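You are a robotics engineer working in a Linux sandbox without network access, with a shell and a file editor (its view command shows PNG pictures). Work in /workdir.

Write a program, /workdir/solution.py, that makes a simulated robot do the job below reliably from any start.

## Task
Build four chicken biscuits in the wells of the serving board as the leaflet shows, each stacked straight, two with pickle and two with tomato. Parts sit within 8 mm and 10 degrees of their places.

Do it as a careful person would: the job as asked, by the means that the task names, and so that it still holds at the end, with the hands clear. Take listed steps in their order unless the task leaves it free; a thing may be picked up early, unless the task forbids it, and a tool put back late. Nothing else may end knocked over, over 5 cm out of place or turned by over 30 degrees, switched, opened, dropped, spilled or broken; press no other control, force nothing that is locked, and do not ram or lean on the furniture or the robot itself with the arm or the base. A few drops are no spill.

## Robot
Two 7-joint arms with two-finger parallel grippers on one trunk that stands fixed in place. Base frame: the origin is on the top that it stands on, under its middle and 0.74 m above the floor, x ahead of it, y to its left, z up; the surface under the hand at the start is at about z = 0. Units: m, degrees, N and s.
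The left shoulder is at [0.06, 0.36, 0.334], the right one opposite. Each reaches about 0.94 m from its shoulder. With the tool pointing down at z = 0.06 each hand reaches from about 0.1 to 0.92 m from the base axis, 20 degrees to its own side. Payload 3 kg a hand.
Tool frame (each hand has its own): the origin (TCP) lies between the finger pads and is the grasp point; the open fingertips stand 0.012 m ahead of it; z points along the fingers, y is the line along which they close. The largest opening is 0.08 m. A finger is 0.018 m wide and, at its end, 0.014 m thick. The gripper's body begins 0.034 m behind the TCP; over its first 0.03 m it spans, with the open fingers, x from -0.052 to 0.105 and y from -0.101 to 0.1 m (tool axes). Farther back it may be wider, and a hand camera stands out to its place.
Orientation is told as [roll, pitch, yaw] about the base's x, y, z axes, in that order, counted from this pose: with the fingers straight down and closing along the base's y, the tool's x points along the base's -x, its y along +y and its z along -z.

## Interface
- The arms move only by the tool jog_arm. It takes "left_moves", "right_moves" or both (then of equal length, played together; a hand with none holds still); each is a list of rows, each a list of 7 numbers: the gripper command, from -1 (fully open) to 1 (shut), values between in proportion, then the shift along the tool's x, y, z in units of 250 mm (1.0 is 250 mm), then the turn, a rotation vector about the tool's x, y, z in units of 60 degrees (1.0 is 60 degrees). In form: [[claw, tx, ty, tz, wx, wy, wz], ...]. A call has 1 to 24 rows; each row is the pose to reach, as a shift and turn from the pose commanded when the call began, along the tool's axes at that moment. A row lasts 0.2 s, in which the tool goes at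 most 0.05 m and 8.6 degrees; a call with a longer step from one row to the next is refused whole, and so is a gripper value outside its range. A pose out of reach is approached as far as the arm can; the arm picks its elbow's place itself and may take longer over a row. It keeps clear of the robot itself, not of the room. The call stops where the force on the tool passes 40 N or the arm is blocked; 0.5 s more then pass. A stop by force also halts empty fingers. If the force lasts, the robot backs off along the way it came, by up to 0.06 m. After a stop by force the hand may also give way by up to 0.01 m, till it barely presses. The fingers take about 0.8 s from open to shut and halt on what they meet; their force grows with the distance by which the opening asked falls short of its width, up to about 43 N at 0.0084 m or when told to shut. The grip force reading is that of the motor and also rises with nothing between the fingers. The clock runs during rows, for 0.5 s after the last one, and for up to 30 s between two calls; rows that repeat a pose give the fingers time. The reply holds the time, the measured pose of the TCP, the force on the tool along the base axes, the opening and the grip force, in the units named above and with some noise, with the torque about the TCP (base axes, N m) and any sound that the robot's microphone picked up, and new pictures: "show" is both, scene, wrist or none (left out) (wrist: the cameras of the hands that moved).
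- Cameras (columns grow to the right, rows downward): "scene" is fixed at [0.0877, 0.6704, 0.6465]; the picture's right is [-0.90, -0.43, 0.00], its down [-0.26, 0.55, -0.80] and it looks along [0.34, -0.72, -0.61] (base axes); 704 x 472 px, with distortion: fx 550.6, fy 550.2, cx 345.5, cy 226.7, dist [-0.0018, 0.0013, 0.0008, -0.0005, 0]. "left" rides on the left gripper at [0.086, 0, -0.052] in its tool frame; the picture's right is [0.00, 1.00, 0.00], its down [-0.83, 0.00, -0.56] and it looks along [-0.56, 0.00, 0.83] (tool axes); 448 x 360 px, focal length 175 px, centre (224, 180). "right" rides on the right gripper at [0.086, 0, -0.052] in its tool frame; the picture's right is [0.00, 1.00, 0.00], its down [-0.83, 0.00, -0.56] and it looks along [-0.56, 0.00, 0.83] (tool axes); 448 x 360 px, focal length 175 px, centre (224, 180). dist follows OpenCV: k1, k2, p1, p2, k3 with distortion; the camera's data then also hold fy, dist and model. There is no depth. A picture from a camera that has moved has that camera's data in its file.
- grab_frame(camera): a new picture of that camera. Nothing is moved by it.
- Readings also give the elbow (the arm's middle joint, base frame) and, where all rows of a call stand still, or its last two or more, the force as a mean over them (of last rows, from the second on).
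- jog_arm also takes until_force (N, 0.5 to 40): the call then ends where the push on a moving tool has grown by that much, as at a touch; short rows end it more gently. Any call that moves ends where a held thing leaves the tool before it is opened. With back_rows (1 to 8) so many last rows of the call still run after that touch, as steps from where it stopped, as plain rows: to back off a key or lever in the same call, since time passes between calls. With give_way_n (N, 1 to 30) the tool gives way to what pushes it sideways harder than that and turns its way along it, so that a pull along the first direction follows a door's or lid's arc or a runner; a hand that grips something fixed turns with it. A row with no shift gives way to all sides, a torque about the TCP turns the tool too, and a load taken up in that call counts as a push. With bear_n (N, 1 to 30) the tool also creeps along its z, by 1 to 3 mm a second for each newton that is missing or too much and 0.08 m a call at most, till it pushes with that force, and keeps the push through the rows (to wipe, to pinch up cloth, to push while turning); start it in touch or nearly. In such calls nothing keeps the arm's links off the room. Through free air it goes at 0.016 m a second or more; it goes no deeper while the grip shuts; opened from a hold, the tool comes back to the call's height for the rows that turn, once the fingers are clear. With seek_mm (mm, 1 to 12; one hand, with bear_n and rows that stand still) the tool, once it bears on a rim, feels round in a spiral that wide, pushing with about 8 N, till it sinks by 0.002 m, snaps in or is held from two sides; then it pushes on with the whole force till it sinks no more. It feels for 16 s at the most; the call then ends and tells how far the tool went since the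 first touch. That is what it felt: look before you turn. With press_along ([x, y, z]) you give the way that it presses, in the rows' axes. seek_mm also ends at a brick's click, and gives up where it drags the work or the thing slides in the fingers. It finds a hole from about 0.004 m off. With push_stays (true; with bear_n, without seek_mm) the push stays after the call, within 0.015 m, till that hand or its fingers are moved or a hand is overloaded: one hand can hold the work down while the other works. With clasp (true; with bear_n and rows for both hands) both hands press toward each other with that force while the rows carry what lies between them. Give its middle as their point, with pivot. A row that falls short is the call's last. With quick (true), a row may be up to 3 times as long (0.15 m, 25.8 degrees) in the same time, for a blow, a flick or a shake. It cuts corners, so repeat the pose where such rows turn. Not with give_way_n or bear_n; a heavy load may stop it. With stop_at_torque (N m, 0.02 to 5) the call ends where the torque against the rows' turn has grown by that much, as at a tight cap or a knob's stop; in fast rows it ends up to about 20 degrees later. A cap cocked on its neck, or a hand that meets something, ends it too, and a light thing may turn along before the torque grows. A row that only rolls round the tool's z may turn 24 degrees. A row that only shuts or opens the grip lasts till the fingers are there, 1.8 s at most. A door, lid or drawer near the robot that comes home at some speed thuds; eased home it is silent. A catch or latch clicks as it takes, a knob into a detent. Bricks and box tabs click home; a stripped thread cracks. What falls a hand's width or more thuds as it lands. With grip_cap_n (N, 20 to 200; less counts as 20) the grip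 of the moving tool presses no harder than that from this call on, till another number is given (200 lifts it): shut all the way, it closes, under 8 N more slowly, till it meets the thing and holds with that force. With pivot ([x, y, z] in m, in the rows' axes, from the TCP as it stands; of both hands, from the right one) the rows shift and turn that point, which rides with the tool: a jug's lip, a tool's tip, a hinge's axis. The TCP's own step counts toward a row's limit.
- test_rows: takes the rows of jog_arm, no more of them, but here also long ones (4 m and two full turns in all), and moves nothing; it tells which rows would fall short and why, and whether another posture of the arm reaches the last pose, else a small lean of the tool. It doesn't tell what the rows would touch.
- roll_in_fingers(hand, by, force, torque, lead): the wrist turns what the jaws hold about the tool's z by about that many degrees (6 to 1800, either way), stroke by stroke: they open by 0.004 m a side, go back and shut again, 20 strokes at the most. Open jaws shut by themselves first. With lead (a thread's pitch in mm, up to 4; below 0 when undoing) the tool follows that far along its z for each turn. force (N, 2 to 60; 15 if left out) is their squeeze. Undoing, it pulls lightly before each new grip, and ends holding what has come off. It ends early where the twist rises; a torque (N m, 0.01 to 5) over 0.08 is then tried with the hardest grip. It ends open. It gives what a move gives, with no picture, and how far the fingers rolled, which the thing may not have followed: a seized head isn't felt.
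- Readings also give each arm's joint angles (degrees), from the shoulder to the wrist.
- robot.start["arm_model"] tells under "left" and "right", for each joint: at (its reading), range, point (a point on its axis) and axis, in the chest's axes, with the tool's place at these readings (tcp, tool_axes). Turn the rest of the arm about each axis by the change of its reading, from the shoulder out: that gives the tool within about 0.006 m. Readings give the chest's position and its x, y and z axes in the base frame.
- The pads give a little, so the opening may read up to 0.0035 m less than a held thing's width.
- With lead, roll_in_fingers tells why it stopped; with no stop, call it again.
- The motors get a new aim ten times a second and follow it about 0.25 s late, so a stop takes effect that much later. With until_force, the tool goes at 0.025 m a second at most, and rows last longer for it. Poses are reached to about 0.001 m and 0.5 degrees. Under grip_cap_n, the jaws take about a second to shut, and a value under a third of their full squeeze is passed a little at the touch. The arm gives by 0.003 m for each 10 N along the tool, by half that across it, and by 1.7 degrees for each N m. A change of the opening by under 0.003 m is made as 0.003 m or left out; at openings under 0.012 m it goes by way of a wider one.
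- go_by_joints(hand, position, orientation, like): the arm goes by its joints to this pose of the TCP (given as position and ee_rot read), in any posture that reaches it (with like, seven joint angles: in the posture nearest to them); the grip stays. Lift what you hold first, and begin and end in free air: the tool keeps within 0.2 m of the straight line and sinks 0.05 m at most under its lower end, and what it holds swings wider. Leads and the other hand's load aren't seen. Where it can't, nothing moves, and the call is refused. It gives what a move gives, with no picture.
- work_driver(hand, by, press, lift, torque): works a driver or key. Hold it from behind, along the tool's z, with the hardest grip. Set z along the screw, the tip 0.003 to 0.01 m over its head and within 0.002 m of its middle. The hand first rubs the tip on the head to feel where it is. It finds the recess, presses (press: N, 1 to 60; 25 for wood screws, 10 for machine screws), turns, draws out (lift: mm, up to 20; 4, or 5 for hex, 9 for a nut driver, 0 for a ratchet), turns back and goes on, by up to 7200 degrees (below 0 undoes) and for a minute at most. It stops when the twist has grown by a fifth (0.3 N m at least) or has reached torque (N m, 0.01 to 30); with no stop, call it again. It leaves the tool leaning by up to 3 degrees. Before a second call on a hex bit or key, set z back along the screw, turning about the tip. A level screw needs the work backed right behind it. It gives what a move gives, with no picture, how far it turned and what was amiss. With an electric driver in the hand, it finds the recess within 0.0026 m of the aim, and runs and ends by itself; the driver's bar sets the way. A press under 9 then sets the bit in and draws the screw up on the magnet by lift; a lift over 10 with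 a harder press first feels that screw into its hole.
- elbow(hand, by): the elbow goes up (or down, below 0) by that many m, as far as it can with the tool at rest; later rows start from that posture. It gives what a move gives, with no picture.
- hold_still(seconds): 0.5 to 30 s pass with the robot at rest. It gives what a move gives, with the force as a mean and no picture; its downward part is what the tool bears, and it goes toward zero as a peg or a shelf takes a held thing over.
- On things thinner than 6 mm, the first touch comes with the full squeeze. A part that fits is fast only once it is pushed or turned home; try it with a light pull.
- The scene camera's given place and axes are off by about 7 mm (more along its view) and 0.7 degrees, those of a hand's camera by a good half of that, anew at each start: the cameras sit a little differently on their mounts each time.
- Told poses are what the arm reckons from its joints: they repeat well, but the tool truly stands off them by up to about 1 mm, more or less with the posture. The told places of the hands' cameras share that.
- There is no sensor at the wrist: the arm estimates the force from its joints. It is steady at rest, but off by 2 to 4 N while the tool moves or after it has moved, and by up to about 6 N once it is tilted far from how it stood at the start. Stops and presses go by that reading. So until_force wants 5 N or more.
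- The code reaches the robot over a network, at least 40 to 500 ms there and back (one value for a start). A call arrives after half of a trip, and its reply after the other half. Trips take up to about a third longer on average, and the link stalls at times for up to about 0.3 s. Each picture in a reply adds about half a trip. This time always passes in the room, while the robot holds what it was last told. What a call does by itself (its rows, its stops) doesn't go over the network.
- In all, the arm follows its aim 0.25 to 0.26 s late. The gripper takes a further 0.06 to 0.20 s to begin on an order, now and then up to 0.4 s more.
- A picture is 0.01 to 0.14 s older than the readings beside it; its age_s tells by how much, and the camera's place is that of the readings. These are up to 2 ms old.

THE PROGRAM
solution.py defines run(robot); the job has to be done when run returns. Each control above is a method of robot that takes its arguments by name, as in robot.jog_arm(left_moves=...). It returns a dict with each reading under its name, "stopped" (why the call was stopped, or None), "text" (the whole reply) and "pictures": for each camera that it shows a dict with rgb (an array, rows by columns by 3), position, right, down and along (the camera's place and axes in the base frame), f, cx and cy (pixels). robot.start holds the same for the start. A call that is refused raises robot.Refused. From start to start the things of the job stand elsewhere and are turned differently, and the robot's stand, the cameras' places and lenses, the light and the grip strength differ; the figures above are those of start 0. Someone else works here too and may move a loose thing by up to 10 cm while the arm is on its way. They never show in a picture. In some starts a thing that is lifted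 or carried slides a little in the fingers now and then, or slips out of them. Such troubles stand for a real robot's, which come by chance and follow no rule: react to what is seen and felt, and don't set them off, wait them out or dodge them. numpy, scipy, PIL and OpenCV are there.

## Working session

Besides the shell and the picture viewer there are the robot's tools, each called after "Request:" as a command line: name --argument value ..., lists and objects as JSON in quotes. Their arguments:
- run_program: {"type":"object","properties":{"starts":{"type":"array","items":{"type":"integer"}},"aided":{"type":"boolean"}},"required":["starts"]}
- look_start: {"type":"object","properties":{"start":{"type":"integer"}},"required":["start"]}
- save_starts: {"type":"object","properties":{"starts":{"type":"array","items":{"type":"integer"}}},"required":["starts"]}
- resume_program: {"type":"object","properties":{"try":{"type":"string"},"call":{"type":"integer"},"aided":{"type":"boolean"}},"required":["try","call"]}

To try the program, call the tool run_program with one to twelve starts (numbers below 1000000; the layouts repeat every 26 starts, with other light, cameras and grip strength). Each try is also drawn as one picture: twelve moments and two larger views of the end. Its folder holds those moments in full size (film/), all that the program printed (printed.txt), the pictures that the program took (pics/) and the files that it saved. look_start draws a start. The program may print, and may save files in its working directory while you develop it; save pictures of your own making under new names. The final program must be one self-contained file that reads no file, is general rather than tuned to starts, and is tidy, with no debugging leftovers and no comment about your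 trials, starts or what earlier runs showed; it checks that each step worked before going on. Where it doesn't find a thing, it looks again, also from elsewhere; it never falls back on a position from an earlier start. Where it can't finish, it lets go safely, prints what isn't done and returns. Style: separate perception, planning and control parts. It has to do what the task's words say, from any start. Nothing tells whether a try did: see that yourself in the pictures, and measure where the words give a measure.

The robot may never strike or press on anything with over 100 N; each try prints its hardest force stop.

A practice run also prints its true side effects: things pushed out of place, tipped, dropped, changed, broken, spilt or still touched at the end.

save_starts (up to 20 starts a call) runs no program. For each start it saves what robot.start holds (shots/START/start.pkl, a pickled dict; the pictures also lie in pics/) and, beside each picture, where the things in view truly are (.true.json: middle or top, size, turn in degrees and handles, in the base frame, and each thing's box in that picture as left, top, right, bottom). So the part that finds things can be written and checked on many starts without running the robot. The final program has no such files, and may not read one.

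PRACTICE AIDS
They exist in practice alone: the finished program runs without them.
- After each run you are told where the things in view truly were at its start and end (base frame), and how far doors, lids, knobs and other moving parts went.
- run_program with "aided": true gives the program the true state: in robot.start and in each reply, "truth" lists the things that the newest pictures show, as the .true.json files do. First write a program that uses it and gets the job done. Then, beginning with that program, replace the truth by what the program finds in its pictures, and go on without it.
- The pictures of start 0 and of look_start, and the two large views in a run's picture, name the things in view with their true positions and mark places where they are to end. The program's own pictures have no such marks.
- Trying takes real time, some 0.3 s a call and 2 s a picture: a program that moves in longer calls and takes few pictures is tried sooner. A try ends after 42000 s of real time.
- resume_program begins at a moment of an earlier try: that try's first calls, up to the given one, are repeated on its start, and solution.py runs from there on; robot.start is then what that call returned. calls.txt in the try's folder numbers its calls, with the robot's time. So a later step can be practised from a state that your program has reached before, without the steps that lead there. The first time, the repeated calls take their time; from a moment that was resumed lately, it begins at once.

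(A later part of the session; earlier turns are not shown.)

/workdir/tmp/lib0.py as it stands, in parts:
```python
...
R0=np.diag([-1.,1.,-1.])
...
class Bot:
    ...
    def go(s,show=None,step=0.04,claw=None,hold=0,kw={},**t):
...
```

```bash
cd /workdir; ls; ls tmp runs; cat tmp/lib0.py; cat tmp/body.py; cat tmp/kin.py; cat tmp/layouts.py; cat tmp/mont.py
```

```text
pics
runs
shots
solution.py
start0
tmp
runs:
003_start9
004_start0
005_start0
006_start0
007_start0
008_start0
008_start3
008_start6
008_start8
009_start0
009_start2
009_start3
009_start4
009_start6
009_start8
010_start3
011_start0
011_start2
011_start3
011_start4
011_start6
011_start8
012_start0
012_start6
012_start8
013_start6
013_start8
014_start0
014_start6
014_start8
015_start12
016_start12
017_start12

tmp:
a.png
body.py
kin.py
layouts.py
lib0.py
m0.png
m1.png
m2.png
mont.py
showres.py
import numpy as np, pickle, cv2
from scipy.spatial.transform import Rotation as Rot
R0=np.diag([-1.,1.,-1.])
def rot(rpy): return Rot.from_euler('xyz',rpy,degrees=True).as_matrix()@R0
class Bot:
    def __init__(s,robot):
        s.r=robot; s.last=robot.start; s.claw={'left':-1.,'right':-1.}; s.log=[]
        s.cmd={h:s.pose(h) for h in ('left','right')}
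    def pose(s,h): return np.array(s.last[h+'_position']),rot(s.last[h+'_ee_rot'])
    def rows(s,h,p,rpy,n=None,step=0.04,claw=None):
        p0,r0=s.cmd[h]
        d=r0.T@(np.array(p)-p0); w=Rot.from_matrix(r0.T@rot(rpy)).as_rotvec(degrees=True)
        m=int(max(1,np.ceil(np.linalg.norm(d)/step),np.ceil(np.linalg.norm(w)/8)))
        if n is None: return m
        if claw is not None: s.claw[h]=claw
        return [[s.claw[h],*(d*k/n/0.25),*(w*k/n/60)] for k in range(1,n+1)]
    def go(s,show=None,step=0.04,claw=None,hold=0,kw={},**t):
        n=max(s.rows(h,*v,step=step) for h,v in t.items())
        a={h+'_moves':s.rows(h,*v,n=n,claw=claw) for h,v in t.items()}
        for k in a: a[k]=[[float(x) for x in r] for r in a[k]+[a[k][-1]]*hold]
        if show: a['show']=show
        s.last=s.r.jog_arm(**a,**kw)
        for h,v in t.items():
            s.cmd[h]=(np.array(v[0],float),rot(v[1])) if not s.last['stopped'] and np.linalg.norm(s.pose(h)[0]-v[0])<0.004 else s.pose(h)
            L=s.last
            print(h,np.round(v[0],4),v[1],'->',L[h+'_position'],L[h+'_ee_rot'],'F',L[h+'_contact_force'],'w',L[h+'_grip_width'],L[h+'_gripper_force'],'t',L['time_s'],L['stopped'])
        s.log.append(s.last)
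        return s.last
    def save(s): pickle.dump(s.log,open('log.pkl','wb'))
def claw(w): return 1-2*w/0.08
def grip(b,h,w,n=4,show=None,**kw):
    b.claw[h]=claw(w)
    if show: kw['show']=show
    b.last=b.r.jog_arm(**{h+'_moves':[[claw(w),0,0,0,0,0,0]]*n},**kw)
    L=b.last; b.log.append(L)
    print('  ask %.4f'%w,'w',L[h+'_grip_width'],'F',L[h+'_gripper_force'],L[h+'_contact_force'],L[h+'_position'],L['time_s'],L['stopped'], L.get('sound'))
def near(b,xy):
    T=b.last['truth']
    t=min(T,key=lambda t:np.hypot(t['centre'][0]-xy[0],t['centre'][1]-xy[1]))
    print('   truth',t['name'],t['centre'],t['size'],t['tilt'],t['yaw'])
    return t
def rodr(a,t):
    K=np.array([[0,-a[2],a[1]],[a[2],0,-a[0]],[-a[1],a[0],0]]); return np.eye(3)+np.sin(t)*K+(1-np.cos(t))*K@K
def tool(yaw,lean=0,dirn=0):
    a=np.radians(dirn); return rodr(np.array([-np.sin(a),np.cos(a),0]),np.radians(lean))@rodr(np.array([0,0,1.]),np.radians(yaw))@R0
def rpy(R): return [float(x) for x in Rot.from_matrix(R@R0).as_euler('xyz',degrees=True)]
def run(robot):
    import builtins
    f=open('out.txt','w'); global print
    print=lambda *a: None
    say=lambda *a: (builtins.print(*a,file=f),f.flush())
    b=Bot(robot)
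    b.go(left=([0.36,0.42,0.28],[0,0,0]),right=([0.36,-0.42,0.28],[0,0,0]))
    res={}
    def test(h,poses):
        p0,r0=b.pose(h); rows=[]
        for p,R in poses:
            d=r0.T@(np.array(p)-p0); w=Rot.from_matrix(r0.T@R).as_rotvec(degrees=True)
            rows.append([-0.5,*map(float,d/0.25),*map(float,w/60)])
        try: s=robot.test_rows(**{h+'_moves':rows})['text']
        except robot.Refused as e: s='REF '+str(e)
        return s
    for h,sg in (('left',1),('right',-1)):
        at=lambda r,d,z: np.array([0.06+r*np.cos(np.radians(d)),sg*(0.36+r*np.sin(np.radians(d))),z])
        T=lambda d,lean=0,dy=0: tool(sg*(180+d+dy),lean,sg*d)
        def rep(tag,p):
            L=b.last; say(h,tag,'err %.1f'%(1000*np.linalg.norm(np.array(L[h+'_position'])-p)),np.round(L[h+'_joint angles']).astype(int),'t',L['time_s'],L['stopped'],[k for k in L if 'reach' in k])
        def jog(tag,p,R): b.go(**{h:(p,rpy(R))}); rep(tag,p)
        def joints(tag,p,R,like):
            try: b.last=robot.go_by_joints(hand=h,position=[float(x) for x in p],orientation=rpy(R),like=like)
            except robot.Refused as e: say(tag,e); return
            b.cmd[h]=b.pose(h); rep(tag,p)
        jog('GN',at(0.35,-25,0.13),tool(-25*sg))
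        for q5,like in ((-155,[58,14,-45,147,-155,-24,-29]),(155,[-18,14,45,148,155,-24,29])):
            joints('GF%d'%q5,at(0.28,-20,0.10),T(-20),like)
            jog('low',at(0.28,-20,0.06),T(-20))
            for d in (-65,-35,0,18):
                for r,lean in ((0.145,18),(0.16,0),(0.2,0),(0.25,0),(0.30,0)):
                    res[h,q5,d,r]=test(h,[(at(0.26,d,0.055),T(d)),(at(r,d,0.055),T(d,lean)),(at(r,d,0.02),T(d,lean)),(at(r,d,0.055),T(d,lean)),(at(0.26,d,0.055),T(d)),(at(0.28,-20,0.06),T(-20)),(at(0.28,-20,0.10),T(-20))])
            if h=='left':
              for r,d,lean in ((0.2,0,0),(0.16,15,0),(0.145,15,18),(0.16,-30,0)):
                jog('in %s %s'%(r,d),at(r,d,0.055),T(d,lean)); robot.grab_frame(camera=h)
                jog('out',at(0.28,-20,0.06),T(-20))
            jog('up',at(0.28,-20,0.10),T(-20))
            joints('GN',at(0.35,-25,0.13),tool(-25*sg),[25,-8,0,165,0,23,0])
        for x,y in ((0.13,0.11),(0.13,0.0),(0.18,0.10),(0.18,-0.10),(0.40,-0.1),(0.40,0.1)):
            for yaw in (0,-45,-90,45):
                res[h,'board',x,y,yaw]=test(h,[([0.35,sg*0.1,0.13],tool(sg*yaw)),([x,sg*y,0.12],tool(sg*yaw)),([x,sg*y,0.03],tool(sg*yaw))])
        jog('park',np.array([0.36,sg*0.42,0.28]),tool(0))
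    pickle.dump(res,open('res.pkl','wb'))
import numpy as np,pickle
from scipy.spatial.transform import Rotation as Rot
from scipy.optimize import least_squares
R0=np.diag([-1.,1.,-1.])
def rodr(a,t):
    K=np.array([[0,-a[2],a[1]],[a[2],0,-a[0]],[-a[1],a[0],0]]); return np.eye(3)+np.sin(t)*K+(1-np.cos(t))*K@K
class Arm:
    def __init__(s,start,h):
        m=start['arm_model'][h]; C=np.array(start['chest axes']).T; o=np.array(start['chest position'])
        s.at=np.array(m['at']); s.lim=np.array(m['range']); s.pt=np.array(m['point'])@C.T+o
        s.ax=np.array(m['axis'])@C.T; s.ax/=np.linalg.norm(s.ax,axis=1)[:,None]
        s.tcp=C@m['tcp']+o; s.R=C@np.array(m['tool_axes']).T
    def fk(s,q):
        R=np.eye(3); t=np.zeros(3); P=[];A=[]
        for p,a,d in zip(s.pt,s.ax,np.radians(q-s.at)):
            P.append(R@p+t); A.append(R@a)
            r=rodr(a,d); t=t+R@(p-r@p); R=R@r
        return R@s.tcp+t,R@s.R,np.array(P),np.array(A)
    def ik(s,p,R,q0,fix=None):
        q=np.array(q0,float)
        for it in range(60):
            tp,tR,P,A=s.fk(q)
            e=np.r_[p-tp,0.3*Rot.from_matrix(R@tR.T).as_rotvec()]
            if np.linalg.norm(e)<1e-4: return q
            J=np.r_[np.cross(A,tp-P).T,0.3*A.T]
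            if fix is not None: J[:,fix]=0
            d=J.T@np.linalg.solve(J@J.T+1e-4*np.eye(6),e)
            d*=min(1,0.3/np.abs(d).max()); q=np.clip(q+np.degrees(d),s.lim[:,0]+1,s.lim[:,1]-1)
        return None
def tool(yaw,lean=0,dirn=0):
    """lean: hand leans toward azimuth dirn"""
    a=np.radians(dirn); return rodr(np.array([-np.sin(a),np.cos(a),0]),np.radians(lean))@rodr(np.array([0,0,1.]),np.radians(yaw))@R0
import json,glob,numpy as np
def layout(i):
    T={}
    for f in glob.glob(f'/workdir/shots/{i}/pics/*.true.json'):
        for t in json.load(open(f))['things']:
            T[(t['name'],round(t['centre'][0],2),round(t['centre'][1],2))]=t
    P={}
    for t in T.values(): P.setdefault(t['name'],[]).append(t)
    return P
if __name__=='__main__':
  for i in range(26):
    P=layout(i); out=[]
    for n,s in (('biscuit base',1),('biscuit crown',1),('fried chicken round',-1),('pickle slice',-1),('tomato slice',-1)):
        c=np.array([t['centre'][:2] for t in P.get(n,[])]).reshape(-1,2)
        ro=np.hypot(c[:,0]-.06,c[:,1]-.36*s); rx=np.hypot(c[:,0]-.06,c[:,1]+.36*s)
        out.append(n.split()[-2 if 'slice' in n else 1][:3]+' '+' '.join('%d/%d'%(100*a+.5,100*b+.5) for a,b in sorted(zip(ro,rx)) if a<.30)+'(%d)'%len(c))
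    b=P['serving board'][0]
    print(i,b['centre'][:2],b['yaw'],' | '.join(out))
import cv2,glob,numpy as np,sys
def mont(fs,out='tmp/a.png',cols=3,scale=1):
    ims=[]
    for f in fs:
        im=cv2.imread(f); im=cv2.resize(im,None,fx=scale,fy=scale,interpolation=cv2.INTER_CUBIC); cv2.putText(im,f.split('/')[-1],(5,im.shape[0]-8),0,0.6,(0,255,0),2); ims.append(im)
    while len(ims)%cols: ims.append(ims[0]*0)
    cv2.imwrite(out,np.vstack([np.hstack(ims[i:i+cols]) for i in range(0,len(ims),cols)]))
if __name__=='__main__':
    mont(sys.argv[3:],cols=int(sys.argv[1]),scale=float(sys.argv[2]))
```

View /workdir/start0/pics/000_scene.png

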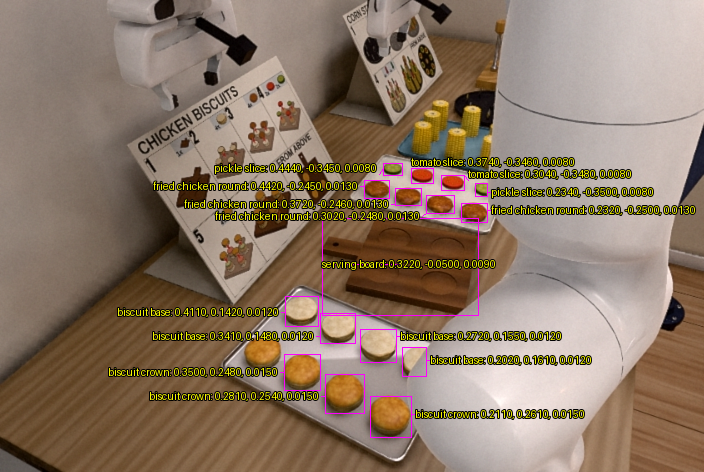

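```bash
cd /workdir; ls runs/017_start12/pics runs/004_start0/pics runs/005_start0/pics runs/006_start0/pics | grep -v json; python tmp/mont.py 3 1 runs/017_start12/pics/*_left.png; python tmp/layouts.py
```

```text
runs/004_start0/pics:
000_left.png
000_right.png
000_scene.png
001_left.png
001_right.png
001_scene.png
002_left.png
002_right.png
003_left.png
004_left.png
006_left.png
007_right.png
008_right.png

runs/005_start0/pics:
000_left.png
000_right.png
000_scene.png
002_left.png
004_left.png
021_left.png
025_left.png
026_left.png
028_left.png
053_left.png
057_left.png
058_right.png
059_right.png
082_right.png
086_right.png
087_right.png
088_right.png
106_right.png
109_right.png
110_right.png
112_right.png
128_right.png
132_right.png

runs/006_start0/pics:
000_left.png
000_right.png
000_scene.png
002_right.png
007_right.png
008_right.png
015_right.png
016_right.png
023_right.png
024_right.png
029_right.png
034_right.png
036_right.png
042_right.png
043_right.png
049_right.png
050_right.png
054_right.png
059_right.png
060_right.png
067_right.png
068_right.png
074_right.png
076_right.png
081_right.png
086_right.png
087_right.png
093_right.png
094_right.png
100_right.png
102_right.png

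runs/017_start12/pics:
000_left.png
000_right.png
000_scene.png
027_left.png
031_left.png
035_left.png
038_left.png
067_left.png
071_left.png
075_left.png
078_left.png
0 [0.322, -0.05] -82.0 bas 24/54 29/56(4) | cro 18/64 25/65(3) | chi 20/63 27/65(4) | pic 17/73(2) | tom 24/75(2)
1 [0.325, 0.038] -87.0 bas 21/63 27/66(4) | cro 17/73 24/75(3) | chi 26/53(4) | pic 18/63(2) | tom 24/65(2)
2 [0.302, -0.042] -97.0 bas 25/53 29/55(4) | cro 16/62 22/64 28/67(3) | chi 21/63 27/65(4) | pic 17/72(2) | tom 24/74(2)
3 [0.361, -0.048] -96.0 bas 20/59 26/59(4) | cro 17/69 24/69(3) | chi 22/63 29/66(4) | pic 19/73(2) | tom 26/75(2)
4 [0.322, 0.045] -91.0 bas 16/67 23/69 29/71(4) | cro 15/77 22/79 29/81(3) | chi 28/53(4) | pic 22/62(2) | tom 28/65(2)
5 [0.282, 0.069] -92.0 bas 14/67 21/68 28/70(4) | cro 14/77 21/78 28/80(3) | chi 25/50 28/52(4) | pic 16/60(2) | tom 20/61 26/64(2)
6 [0.359, 0.001] -88.0 bas 18/62 24/63(4) | cro 14/71 21/73 28/75(4) | chi 30/60(3) | pic (1) | tom 26/69(2)
7 [0.319, -0.03] -92.0 bas 26/54(4) | cro 19/63 26/65(3) | chi 20/62 26/63(4) | pic 17/72(2) | tom 24/73(2)
8 [0.312, 0.069] -92.0 bas 18/64 24/67 30/70(4) | cro 14/73 20/76 27/79(3) | chi 28/53(4) | pic 22/63(2) | tom 29/65(2)
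9 [0.355, -0.033] 91.0 bas 25/55 29/59(4) | cro 16/64 22/67 28/71(3) | chi 21/60 27/63(4) | pic 16/70(2) | tom 23/72 29/75(2)
10 [0.352, 0.05] -88.0 bas 16/64 22/65 29/66(4) | cro 14/74 21/75 28/76(3) | chi 27/52(4) | pic 20/62(2) | tom 26/64(2)
11 [0.331, 0.057] -89.0 bas 13/68 20/69 27/70(4) | cro 14/78 21/79 27/80(3) | chi 27/52(4) | pic 20/61(2) | tom 25/63(2)
12 [0.33, 0.057] -85.0 bas 13/66 20/67 27/69(4) | cro 13/76 20/77 27/78(3) | chi 25/50 28/52(4) | pic 16/60(2) | tom 21/61 27/64(2)
13 [0.352, 0.063] -85.0 bas 17/63 23/64 29/67(4) | cro 13/73 20/74 27/76(3) | chi 28/52(4) | pic 21/62(2) | tom 26/64(2)
14 [0.316, -0.037] -89.0 bas 28/59(3) | cro 24/69(3) | chi 21/62 27/64(4) | pic 17/72(2) | tom 24/73(2)
15 [0.299, 0.04] -86.0 bas 20/61 26/64(4) | cro 15/71 22/73 29/76(3) | chi 27/54(4) | pic 20/63(2) | tom 26/65(2)
16 [0.268, 0.045] -90.0 bas 15/66 22/66 29/67(4) | cro 16/76 22/76 29/77(3) | chi 29/51(4) | pic 21/61(2) | tom 27/63(2)
17 [0.213, 0.062] -88.0 bas 19/67 26/69(4) | cro 18/77 25/79(3) | chi 26/53(4) | pic 20/63(2) | tom 27/65(2)
18 [0.345, 0.063] -90.0 bas 17/66 23/68 30/71(4) | cro 15/76 22/78 29/80(3) | chi 28/51(4) | pic 20/61(2) | tom 25/63(2)
19 [0.27, 0.014] -87.0 bas 18/65 24/65(4) | cro 17/75 24/75(3) | chi 22/58 28/60(4) | pic 17/68(2) | tom 24/69(2)
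20 [0.34, 0.01] -90.0 bas 19/60 25/61(4) | cro 16/70 23/71 30/73(3) | chi 25/56(4) | pic 19/66(2) | tom 26/68(2)
21 [0.307, 0.057] -91.0 bas 15/66 22/67 29/68(4) | cro 16/76 23/77 29/77(3) | chi 27/53(4) | pic 20/62(2) | tom 26/65(2)
22 [0.366, -0.033] -92.0 bas 24/53 28/56(4) | cro 16/62 21/65 27/68(3) | chi 18/62 24/63(4) | pic 15/72(2) | tom 21/73 28/74(2)
23 [0.34, -0.04] -90.0 bas 27/55 30/59(4) | cro 18/63 22/67 27/72(3) | chi 21/60 26/63(4) | pic 16/70(2) | tom 22/72 29/75(2)
24 [0.362, 0.041] -88.0 bas 14/66 21/67 28/68(4) | cro 14/76 21/77 28/78(3) | chi 24/51 27/53(4) | pic 15/60(2) | tom 19/62 25/64(2)
25 [0.316, 0.06] -85.0 bas 19/66 25/70(4) | cro 16/75 23/78 30/82(3) | chi 25/52 29/55(4) | pic 17/62(2) | tom 22/64 29/67(2)
```

View /workdir/tmp/a.png

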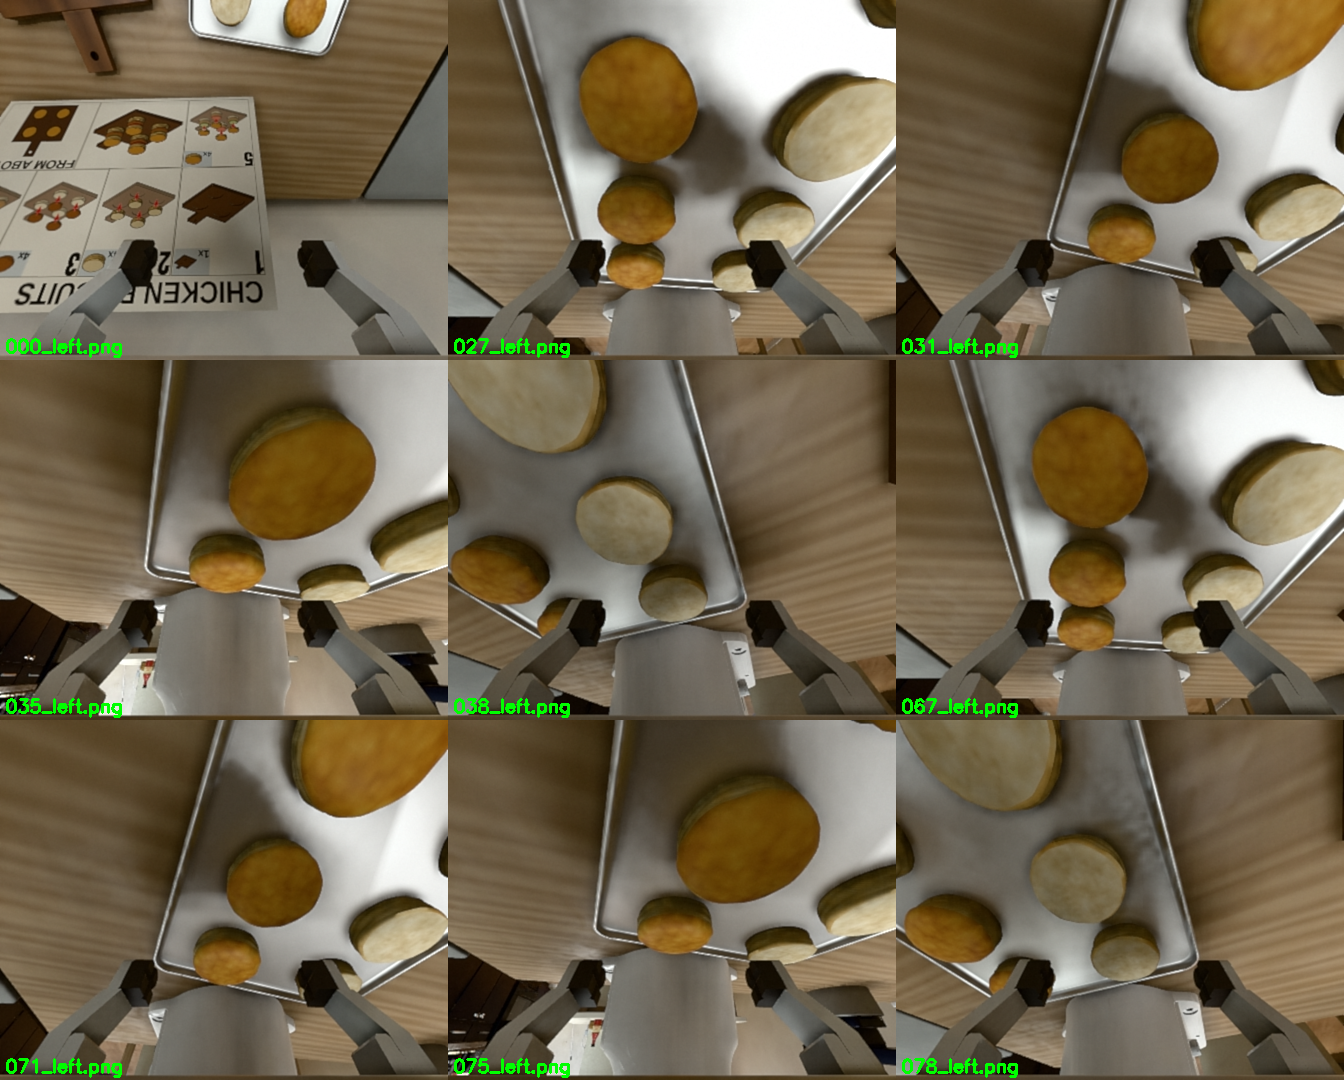

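```bash
cd /workdir; python tmp/mont.py 5 0.42 $(for i in $(seq 0 24); do ls shots/$i/pics/*scene.png; done); python -c "
import json
d=json.load(open('shots/0/pics/000_scene.true.json'))
print(d.keys()); print(d['things'][0]); print([t for t in d['things'] if 'board' in t['name']])
"; python -c "import torch" ; python -c "import sklearn"; nproc; free -g
```

```text
dict_keys(['time_s', 'things'])
{'name': 'serving board', 'centre': [0.322, -0.05, 0.009], 'size': [0.2, 0.27, 0.017], 'yaw': -82.0, 'tilt': 0, 'foot_top_z': [0.0, 0.017], 'box': [322, 218, 478, 315]}
[{'name': 'serving board', 'centre': [0.322, -0.05, 0.009], 'size': [0.2, 0.27, 0.017], 'yaw': -82.0, 'tilt': 0, 'foot_top_z': [0.0, 0.017], 'box': [322, 218, 478, 315]}]
2
               total        used        free      shared  buff/cache   available
Mem:               3           0           3           0           0           3
Swap:              0           0           0Traceback (most recent call last):
  File "<string>", line 1, in <module>
    import torch
ModuleNotFoundError: No module named 'torch'
Traceback (most recent call last):
  File "<string>", line 1, in <module>
    import sklearn
ModuleNotFoundError: No module named 'sklearn'
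```

View /workdir/tmp/a.png

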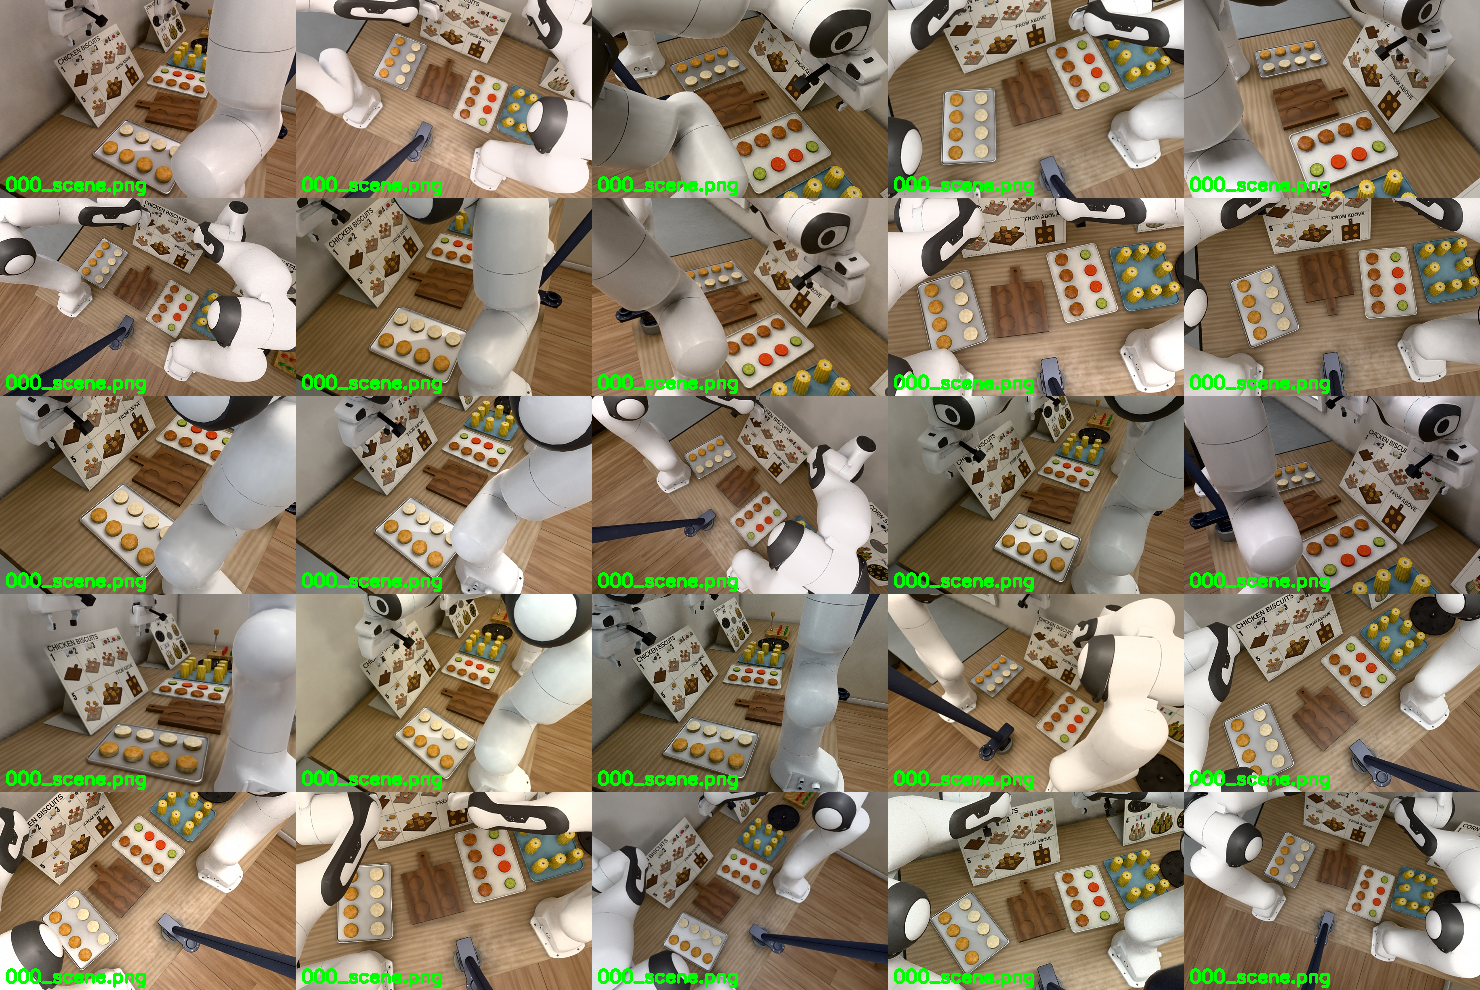

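```bash
cd /workdir; ls runs/017_start12/pics | head -8; cat runs/017_start12/pics/027_left.json; ls runs/017_start12
cat > tmp/body.py <<'EOF'
def rodr(a,t):
    K=np.array([[0,-a[2],a[1]],[a[2],0,-a[0]],[-a[1],a[0],0]]); return np.eye(3)+np.sin(t)*K+(1-np.cos(t))*K@K
def tool(yaw,lean=0,dirn=0):
    a=np.radians(dirn); return rodr(np.array([-np.sin(a),np.cos(a),0]),np.radians(lean))@rodr(np.array([0,0,1.]),np.radians(yaw))@R0
def rpy(R): return [float(x) for x in Rot.from_matrix(R@R0).as_euler('xyz',degrees=True)]
def run(robot):
    import builtins
    f=open('out.txt','w'); global print
    print=lambda *a: None
    say=lambda *a: (builtins.print(*a,file=f),f.flush())
    b=Bot(robot); rec=[]
    def keep(tag,L,hs):
        for h in hs:
            rec.append(dict(tag=tag,hand=h,pic=L['pictures'][h],p=L[h+'_position'],rpy=L[h+'_ee_rot'],truth=L.get('truth')))
            say(tag,h,L[h+'_position'],np.round(L[h+'_joint angles']).astype(int),L['time_s'],L['stopped'],[k for k in L if 'reach' in k])
    def both(tag,p,psi,lean):
        L=b.go(show='wrist',hold=1,left=(p,rpy(tool(psi,lean,psi))),right=([p[0],-p[1],p[2]],rpy(tool(-psi,lean,-psi))))
        keep(tag,L,['left','right'])
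    b.go(left=([0.40,0.30,0.27],[0,0,0]),right=([0.40,-0.30,0.27],[0,0,0]))
    both('A',[0.34,0.26,0.19],0,30)
    both('B',[0.33,0.20,0.13],-55,20)
    both('C',[0.37,0.30,0.13],45,20)
    b.go(left=([0.40,0.38,0.25],[0,0,0]),right=([0.40,-0.38,0.25],[0,0,0]))
    for h,sg in (('left',1),('right',-1)):
        for tag,p,psi,lean in (('D',[0.34,0.02,0.19],0,30),('E',[0.33,0.0,0.11],0,0),('F',[0.30,0.0,0.11],-45,0),('G',[0.33,0.0,0.08],0,25)):
            L=b.go(show='wrist',hold=1,**{h:([p[0],sg*p[1],p[2]],rpy(tool(sg*psi,lean,sg*psi)))}); keep(tag,L,[h])
        b.go(**{h:([0.40,sg*0.38,0.25],[0,0,0])})
    pickle.dump(rec,open('rec.pkl','wb'))
EOF
cat tmp/lib0.py tmp/body.py > solution.py
```

```text
000_left.json
000_left.png
000_right.json
000_right.png
000_scene.json
000_scene.png
027_left.json
027_left.png
{"position": [0.3459, 0.3591, 0.1063], "right": [0.0011, -1.0, -0.0015], "down": [-0.8253, -0.0017, 0.5647], "along": [-0.5647, 0.0005, -0.8253], "f": 174.8, "cx": 224.0, "cy": 180.0, "age_s": 0.106}calls.txt
film
film.png
out.txt
pics
printed.txt
res.pkl
solution.py
```

Request:
run_program --starts '[0,9,12]' --aided true

```text
start 0: the program ran to its end; ended at 38 s after 15 calls; force stops 0; side effects: none; picture: runs/018_start0/film.png
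truly, at the start (base frame, m): serving board middle [0.322, -0.05, 0.009], turned -82.0 degrees; biscuit base middle [0.202, 0.161, 0.012], turned -95.0 degrees; fried chicken round middle [0.232, -0.25, 0.013], turned -58.0 degrees; pickle slice middle [0.234, -0.35, 0.008], turned -27.0 degrees; biscuit crown middle [0.211, 0.261, 0.015], turned -2.0 degrees; biscuit base middle [0.272, 0.155, 0.012], turned -28.0 degrees; fried chicken round middle [0.302, -0.248, 0.013], turned 9.0 degrees; tomato slice middle [0.304, -0.348, 0.008], turned 40.0 degrees; biscuit crown middle [0.281, 0.254, 0.015], turned 65.0 degrees; biscuit base middle [0.341, 0.148, 0.012], turned 39.0 degrees; fried chicken round middle [0.372, -0.246, 0.013], turned 76.0 degrees; tomato slice middle [0.374, -0.346, 0.008], turned 107.0 degrees; biscuit crown middle [0.35, 0.248, 0.015], turned 132.0 degrees; biscuit base middle [0.411, 0.142, 0.012], turned 106.0 degrees; fried chicken round middle [0.442, -0.245, 0.013], turned 143.0 degrees; pickle slice middle [0.444, -0.345, 0.008], turned 174.0 degrees
truly, at the end (base frame, m): serving board middle [0.322, -0.05, 0.009], turned -82.0 degrees; biscuit base middle [0.202, 0.161, 0.012], turned -95.0 degrees; fried chicken round middle [0.232, -0.25, 0.013], turned -58.0 degrees; pickle slice middle [0.234, -0.35, 0.008], turned -27.0 degrees; biscuit crown middle [0.211, 0.261, 0.015], turned -2.0 degrees; biscuit base middle [0.272, 0.155, 0.012], turned -28.0 degrees; fried chicken round middle [0.302, -0.248, 0.013], turned 9.0 degrees; tomato slice middle [0.304, -0.348, 0.008], turned 40.0 degrees; biscuit crown middle [0.281, 0.254, 0.015], turned 65.0 degrees; biscuit base middle [0.341, 0.148, 0.012], turned 39.0 degrees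; fried chicken round middle [0.372, -0.246, 0.013], turned 76.0 degrees; tomato slice middle [0.374, -0.346, 0.008], turned 107.0 degrees; biscuit crown middle [0.35, 0.248, 0.015], turned 132.0 degrees; biscuit base middle [0.411, 0.142, 0.012], turned 106.0 degrees; fried chicken round middle [0.442, -0.245, 0.013], turned 143.0 degrees; pickle slice middle [0.444, -0.345, 0.008], turned 174.0 degrees

start 9: the program ran to its end; ended at 42 s after 15 calls; force stops 0; side effects: none; picture: runs/018_start9/film.png
truly, at the start (base frame, m): serving board middle [0.355, -0.033, 0.009], turned 91.0 degrees; biscuit base middle [0.216, 0.166, 0.012], turned -77.0 degrees; fried chicken round middle [0.221, -0.221, 0.013], turned -64.0 degrees; pickle slice middle [0.213, -0.321, 0.008], turned -33.0 degrees; biscuit crown middle [0.194, 0.264, 0.015], turned 16.0 degrees; biscuit base middle [0.284, 0.181, 0.012], turned -10.0 degrees; fried chicken round middle [0.291, -0.227, 0.013], turned 3.0 degrees; tomato slice middle [0.283, -0.327, 0.008], turned 34.0 degrees; biscuit crown middle [0.262, 0.279, 0.015], turned 83.0 degrees; biscuit base middle [0.353, 0.197, 0.012], turned 57.0 degrees; fried chicken round middle [0.36, -0.233, 0.013], turned 70.0 degrees; tomato slice middle [0.352, -0.333, 0.008], turned 101.0 degrees; biscuit crown middle [0.331, 0.294, 0.015], turned 150.0 degrees; biscuit base middle [0.421, 0.212, 0.012], turned 124.0 degrees; fried chicken round middle [0.43, -0.239, 0.013], turned 137.0 degrees; pickle slice middle [0.422, -0.338, 0.008], turned 168.0 degrees
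truly, at the end (base frame, m): serving board middle [0.355, -0.033, 0.009], turned 91.0 degrees; biscuit base middle [0.216, 0.166, 0.012], turned -77.0 degrees; fried chicken round middle [0.221, -0.221, 0.013], turned -64.0 degrees; pickle slice middle [0.213, -0.321, 0.008], turned -33.0 degrees; biscuit crown middle [0.194, 0.264, 0.015], turned 16.0 degrees; biscuit base middle [0.284, 0.181, 0.012], turned -10.0 degrees; fried chicken round middle [0.291, -0.227, 0.013], turned 3.0 degrees; tomato slice middle [0.283, -0.327, 0.008], turned 34.0 degrees; biscuit crown middle [0.262, 0.279, 0.015], turned 83.0 degrees; biscuit base middle [0.353, 0.197, 0.012], turned 57.0 degrees; fried chicken round middle [0.36, -0.233, 0.013], turned 70.0 degrees; tomato slice middle [0.352, -0.333, 0.008], turned 101.0 degrees; biscuit crown middle [0.331, 0.294, 0.015], turned 150.0 degrees; biscuit base middle [0.421, 0.212, 0.012], turned 124.0 degrees; fried chicken round middle [0.43, -0.239, 0.013], turned 137.0 degrees; pickle slice middle [0.422, -0.338, 0.008], turned 168.0 degrees

start 12: the program ran to its end; ended at 35 s after 15 calls; force stops 0; side effects: none; picture: runs/018_start12/film.png
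truly, at the start (base frame, m): serving board middle [0.33, 0.057, 0.009], turned -85.0 degrees; biscuit base middle [0.174, 0.295, 0.012], turned -97.0 degrees; fried chicken round middle [0.157, -0.132, 0.013], turned -59.0 degrees; pickle slice middle [0.158, -0.232, 0.008], turned -28.0 degrees; biscuit crown middle [0.186, 0.394, 0.015], turned -4.0 degrees; biscuit base middle [0.244, 0.286, 0.012], turned -30.0 degrees; fried chicken round middle [0.227, -0.131, 0.013], turned 8.0 degrees; tomato slice middle [0.228, -0.231, 0.008], turned 39.0 degrees; biscuit crown middle [0.256, 0.385, 0.015], turned 63.0 degrees; biscuit base middle [0.313, 0.278, 0.012], turned 37.0 degrees; fried chicken round middle [0.297, -0.131, 0.013], turned 75.0 degrees; tomato slice middle [0.298, -0.231, 0.008], turned 106.0 degrees; biscuit crown middle [0.325, 0.377, 0.015], turned 130.0 degrees; biscuit base middle [0.383, 0.269, 0.012], turned 104.0 degrees; fried chicken round middle [0.367, -0.13, 0.013], turned 142.0 degrees; pickle slice middle [0.368, -0.23, 0.008], turned 173.0 degrees
truly, at the end (base frame, m): serving board middle [0.33, 0.057, 0.009], turned -85.0 degrees; biscuit base middle [0.174, 0.295, 0.012], turned -97.0 degrees; fried chicken round middle [0.157, -0.132, 0.013], turned -59.0 degrees; pickle slice middle [0.158, -0.232, 0.008], turned -28.0 degrees; biscuit crown middle [0.186, 0.394, 0.015], turned -4.0 degrees; biscuit base middle [0.244, 0.286, 0.012], turned -30.0 degrees; fried chicken round middle [0.227, -0.131, 0.013], turned 8.0 degrees; tomato slice middle [0.228, -0.231, 0.008], turned 39.0 degrees; biscuit crown middle [0.256, 0.385, 0.015], turned 63.0 degrees; biscuit base middle [0.313, 0.278, 0.012], turned 37.0 degrees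; fried chicken round middle [0.297, -0.131, 0.013], turned 75.0 degrees; tomato slice middle [0.298, -0.231, 0.008], turned 106.0 degrees; biscuit crown middle [0.325, 0.377, 0.015], turned 130.0 degrees; biscuit base middle [0.383, 0.269, 0.012], turned 104.0 degrees; fried chicken round middle [0.367, -0.13, 0.013], turned 142.0 degrees; pickle slice middle [0.368, -0.23, 0.008], turned 173.0 degrees
```

```bash
cd /workdir; cat runs/018_start0/out.txt; python tmp/mont.py 4 0.9 $(ls runs/018_start0/pics/*.png | grep -v 000_ | head -16)
```

```text
A left [0.3397, 0.2597, 0.19] [ 19 -12  -4 153   8  68  11] 3.8 None []
A right [0.3401, -0.2604, 0.1901] [  7 -12   8 153  10  68   9] 3.8 None []
B left [0.33, 0.1992, 0.1302] [ 28  -6   5 159  -9  47 -14] 6.4 None []
B right [0.3296, -0.2004, 0.1298] [ 17  -6  17 159  -7  46 -15] 6.4 None []
C left [0.3703, 0.2997, 0.1297] [ 13  -8  -7 162  22  41  32] 10.2 None []
C right [0.3702, -0.3004, 0.1298] [  2  -8   4 162  24  42  30] 10.2 None []
D left [0.3395, 0.0192, 0.1899] [ 32   6  11 132  21  66  31] 15.5 None []
E left [0.33, -0.0001, 0.1096] [ 42   9  11 147  -4  24  56] 17.4 None []
F left [0.3003, -0.0003, 0.1099] [ 38   7  18 150  -6  23  15] 19.7 None []
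G left [0.33, -0.0008, 0.0801] [ 32  20  16 134  18  46  33] 22.1 None []
D right [0.3396, -0.0205, 0.19] [ 21   7  22 132  20  65  32] 28.1 None []
E right [0.3298, -0.0001, 0.1099] [ 31   9  21 147  -8  24  59] 30.0 None []
F right [0.2995, -0.0006, 0.11] [ 27   8  28 150  -9  23  18] 32.3 None []
G right [0.3299, -0.0, 0.0801] [ 22  21  25 135  14  44  36] 34.7 None []
```

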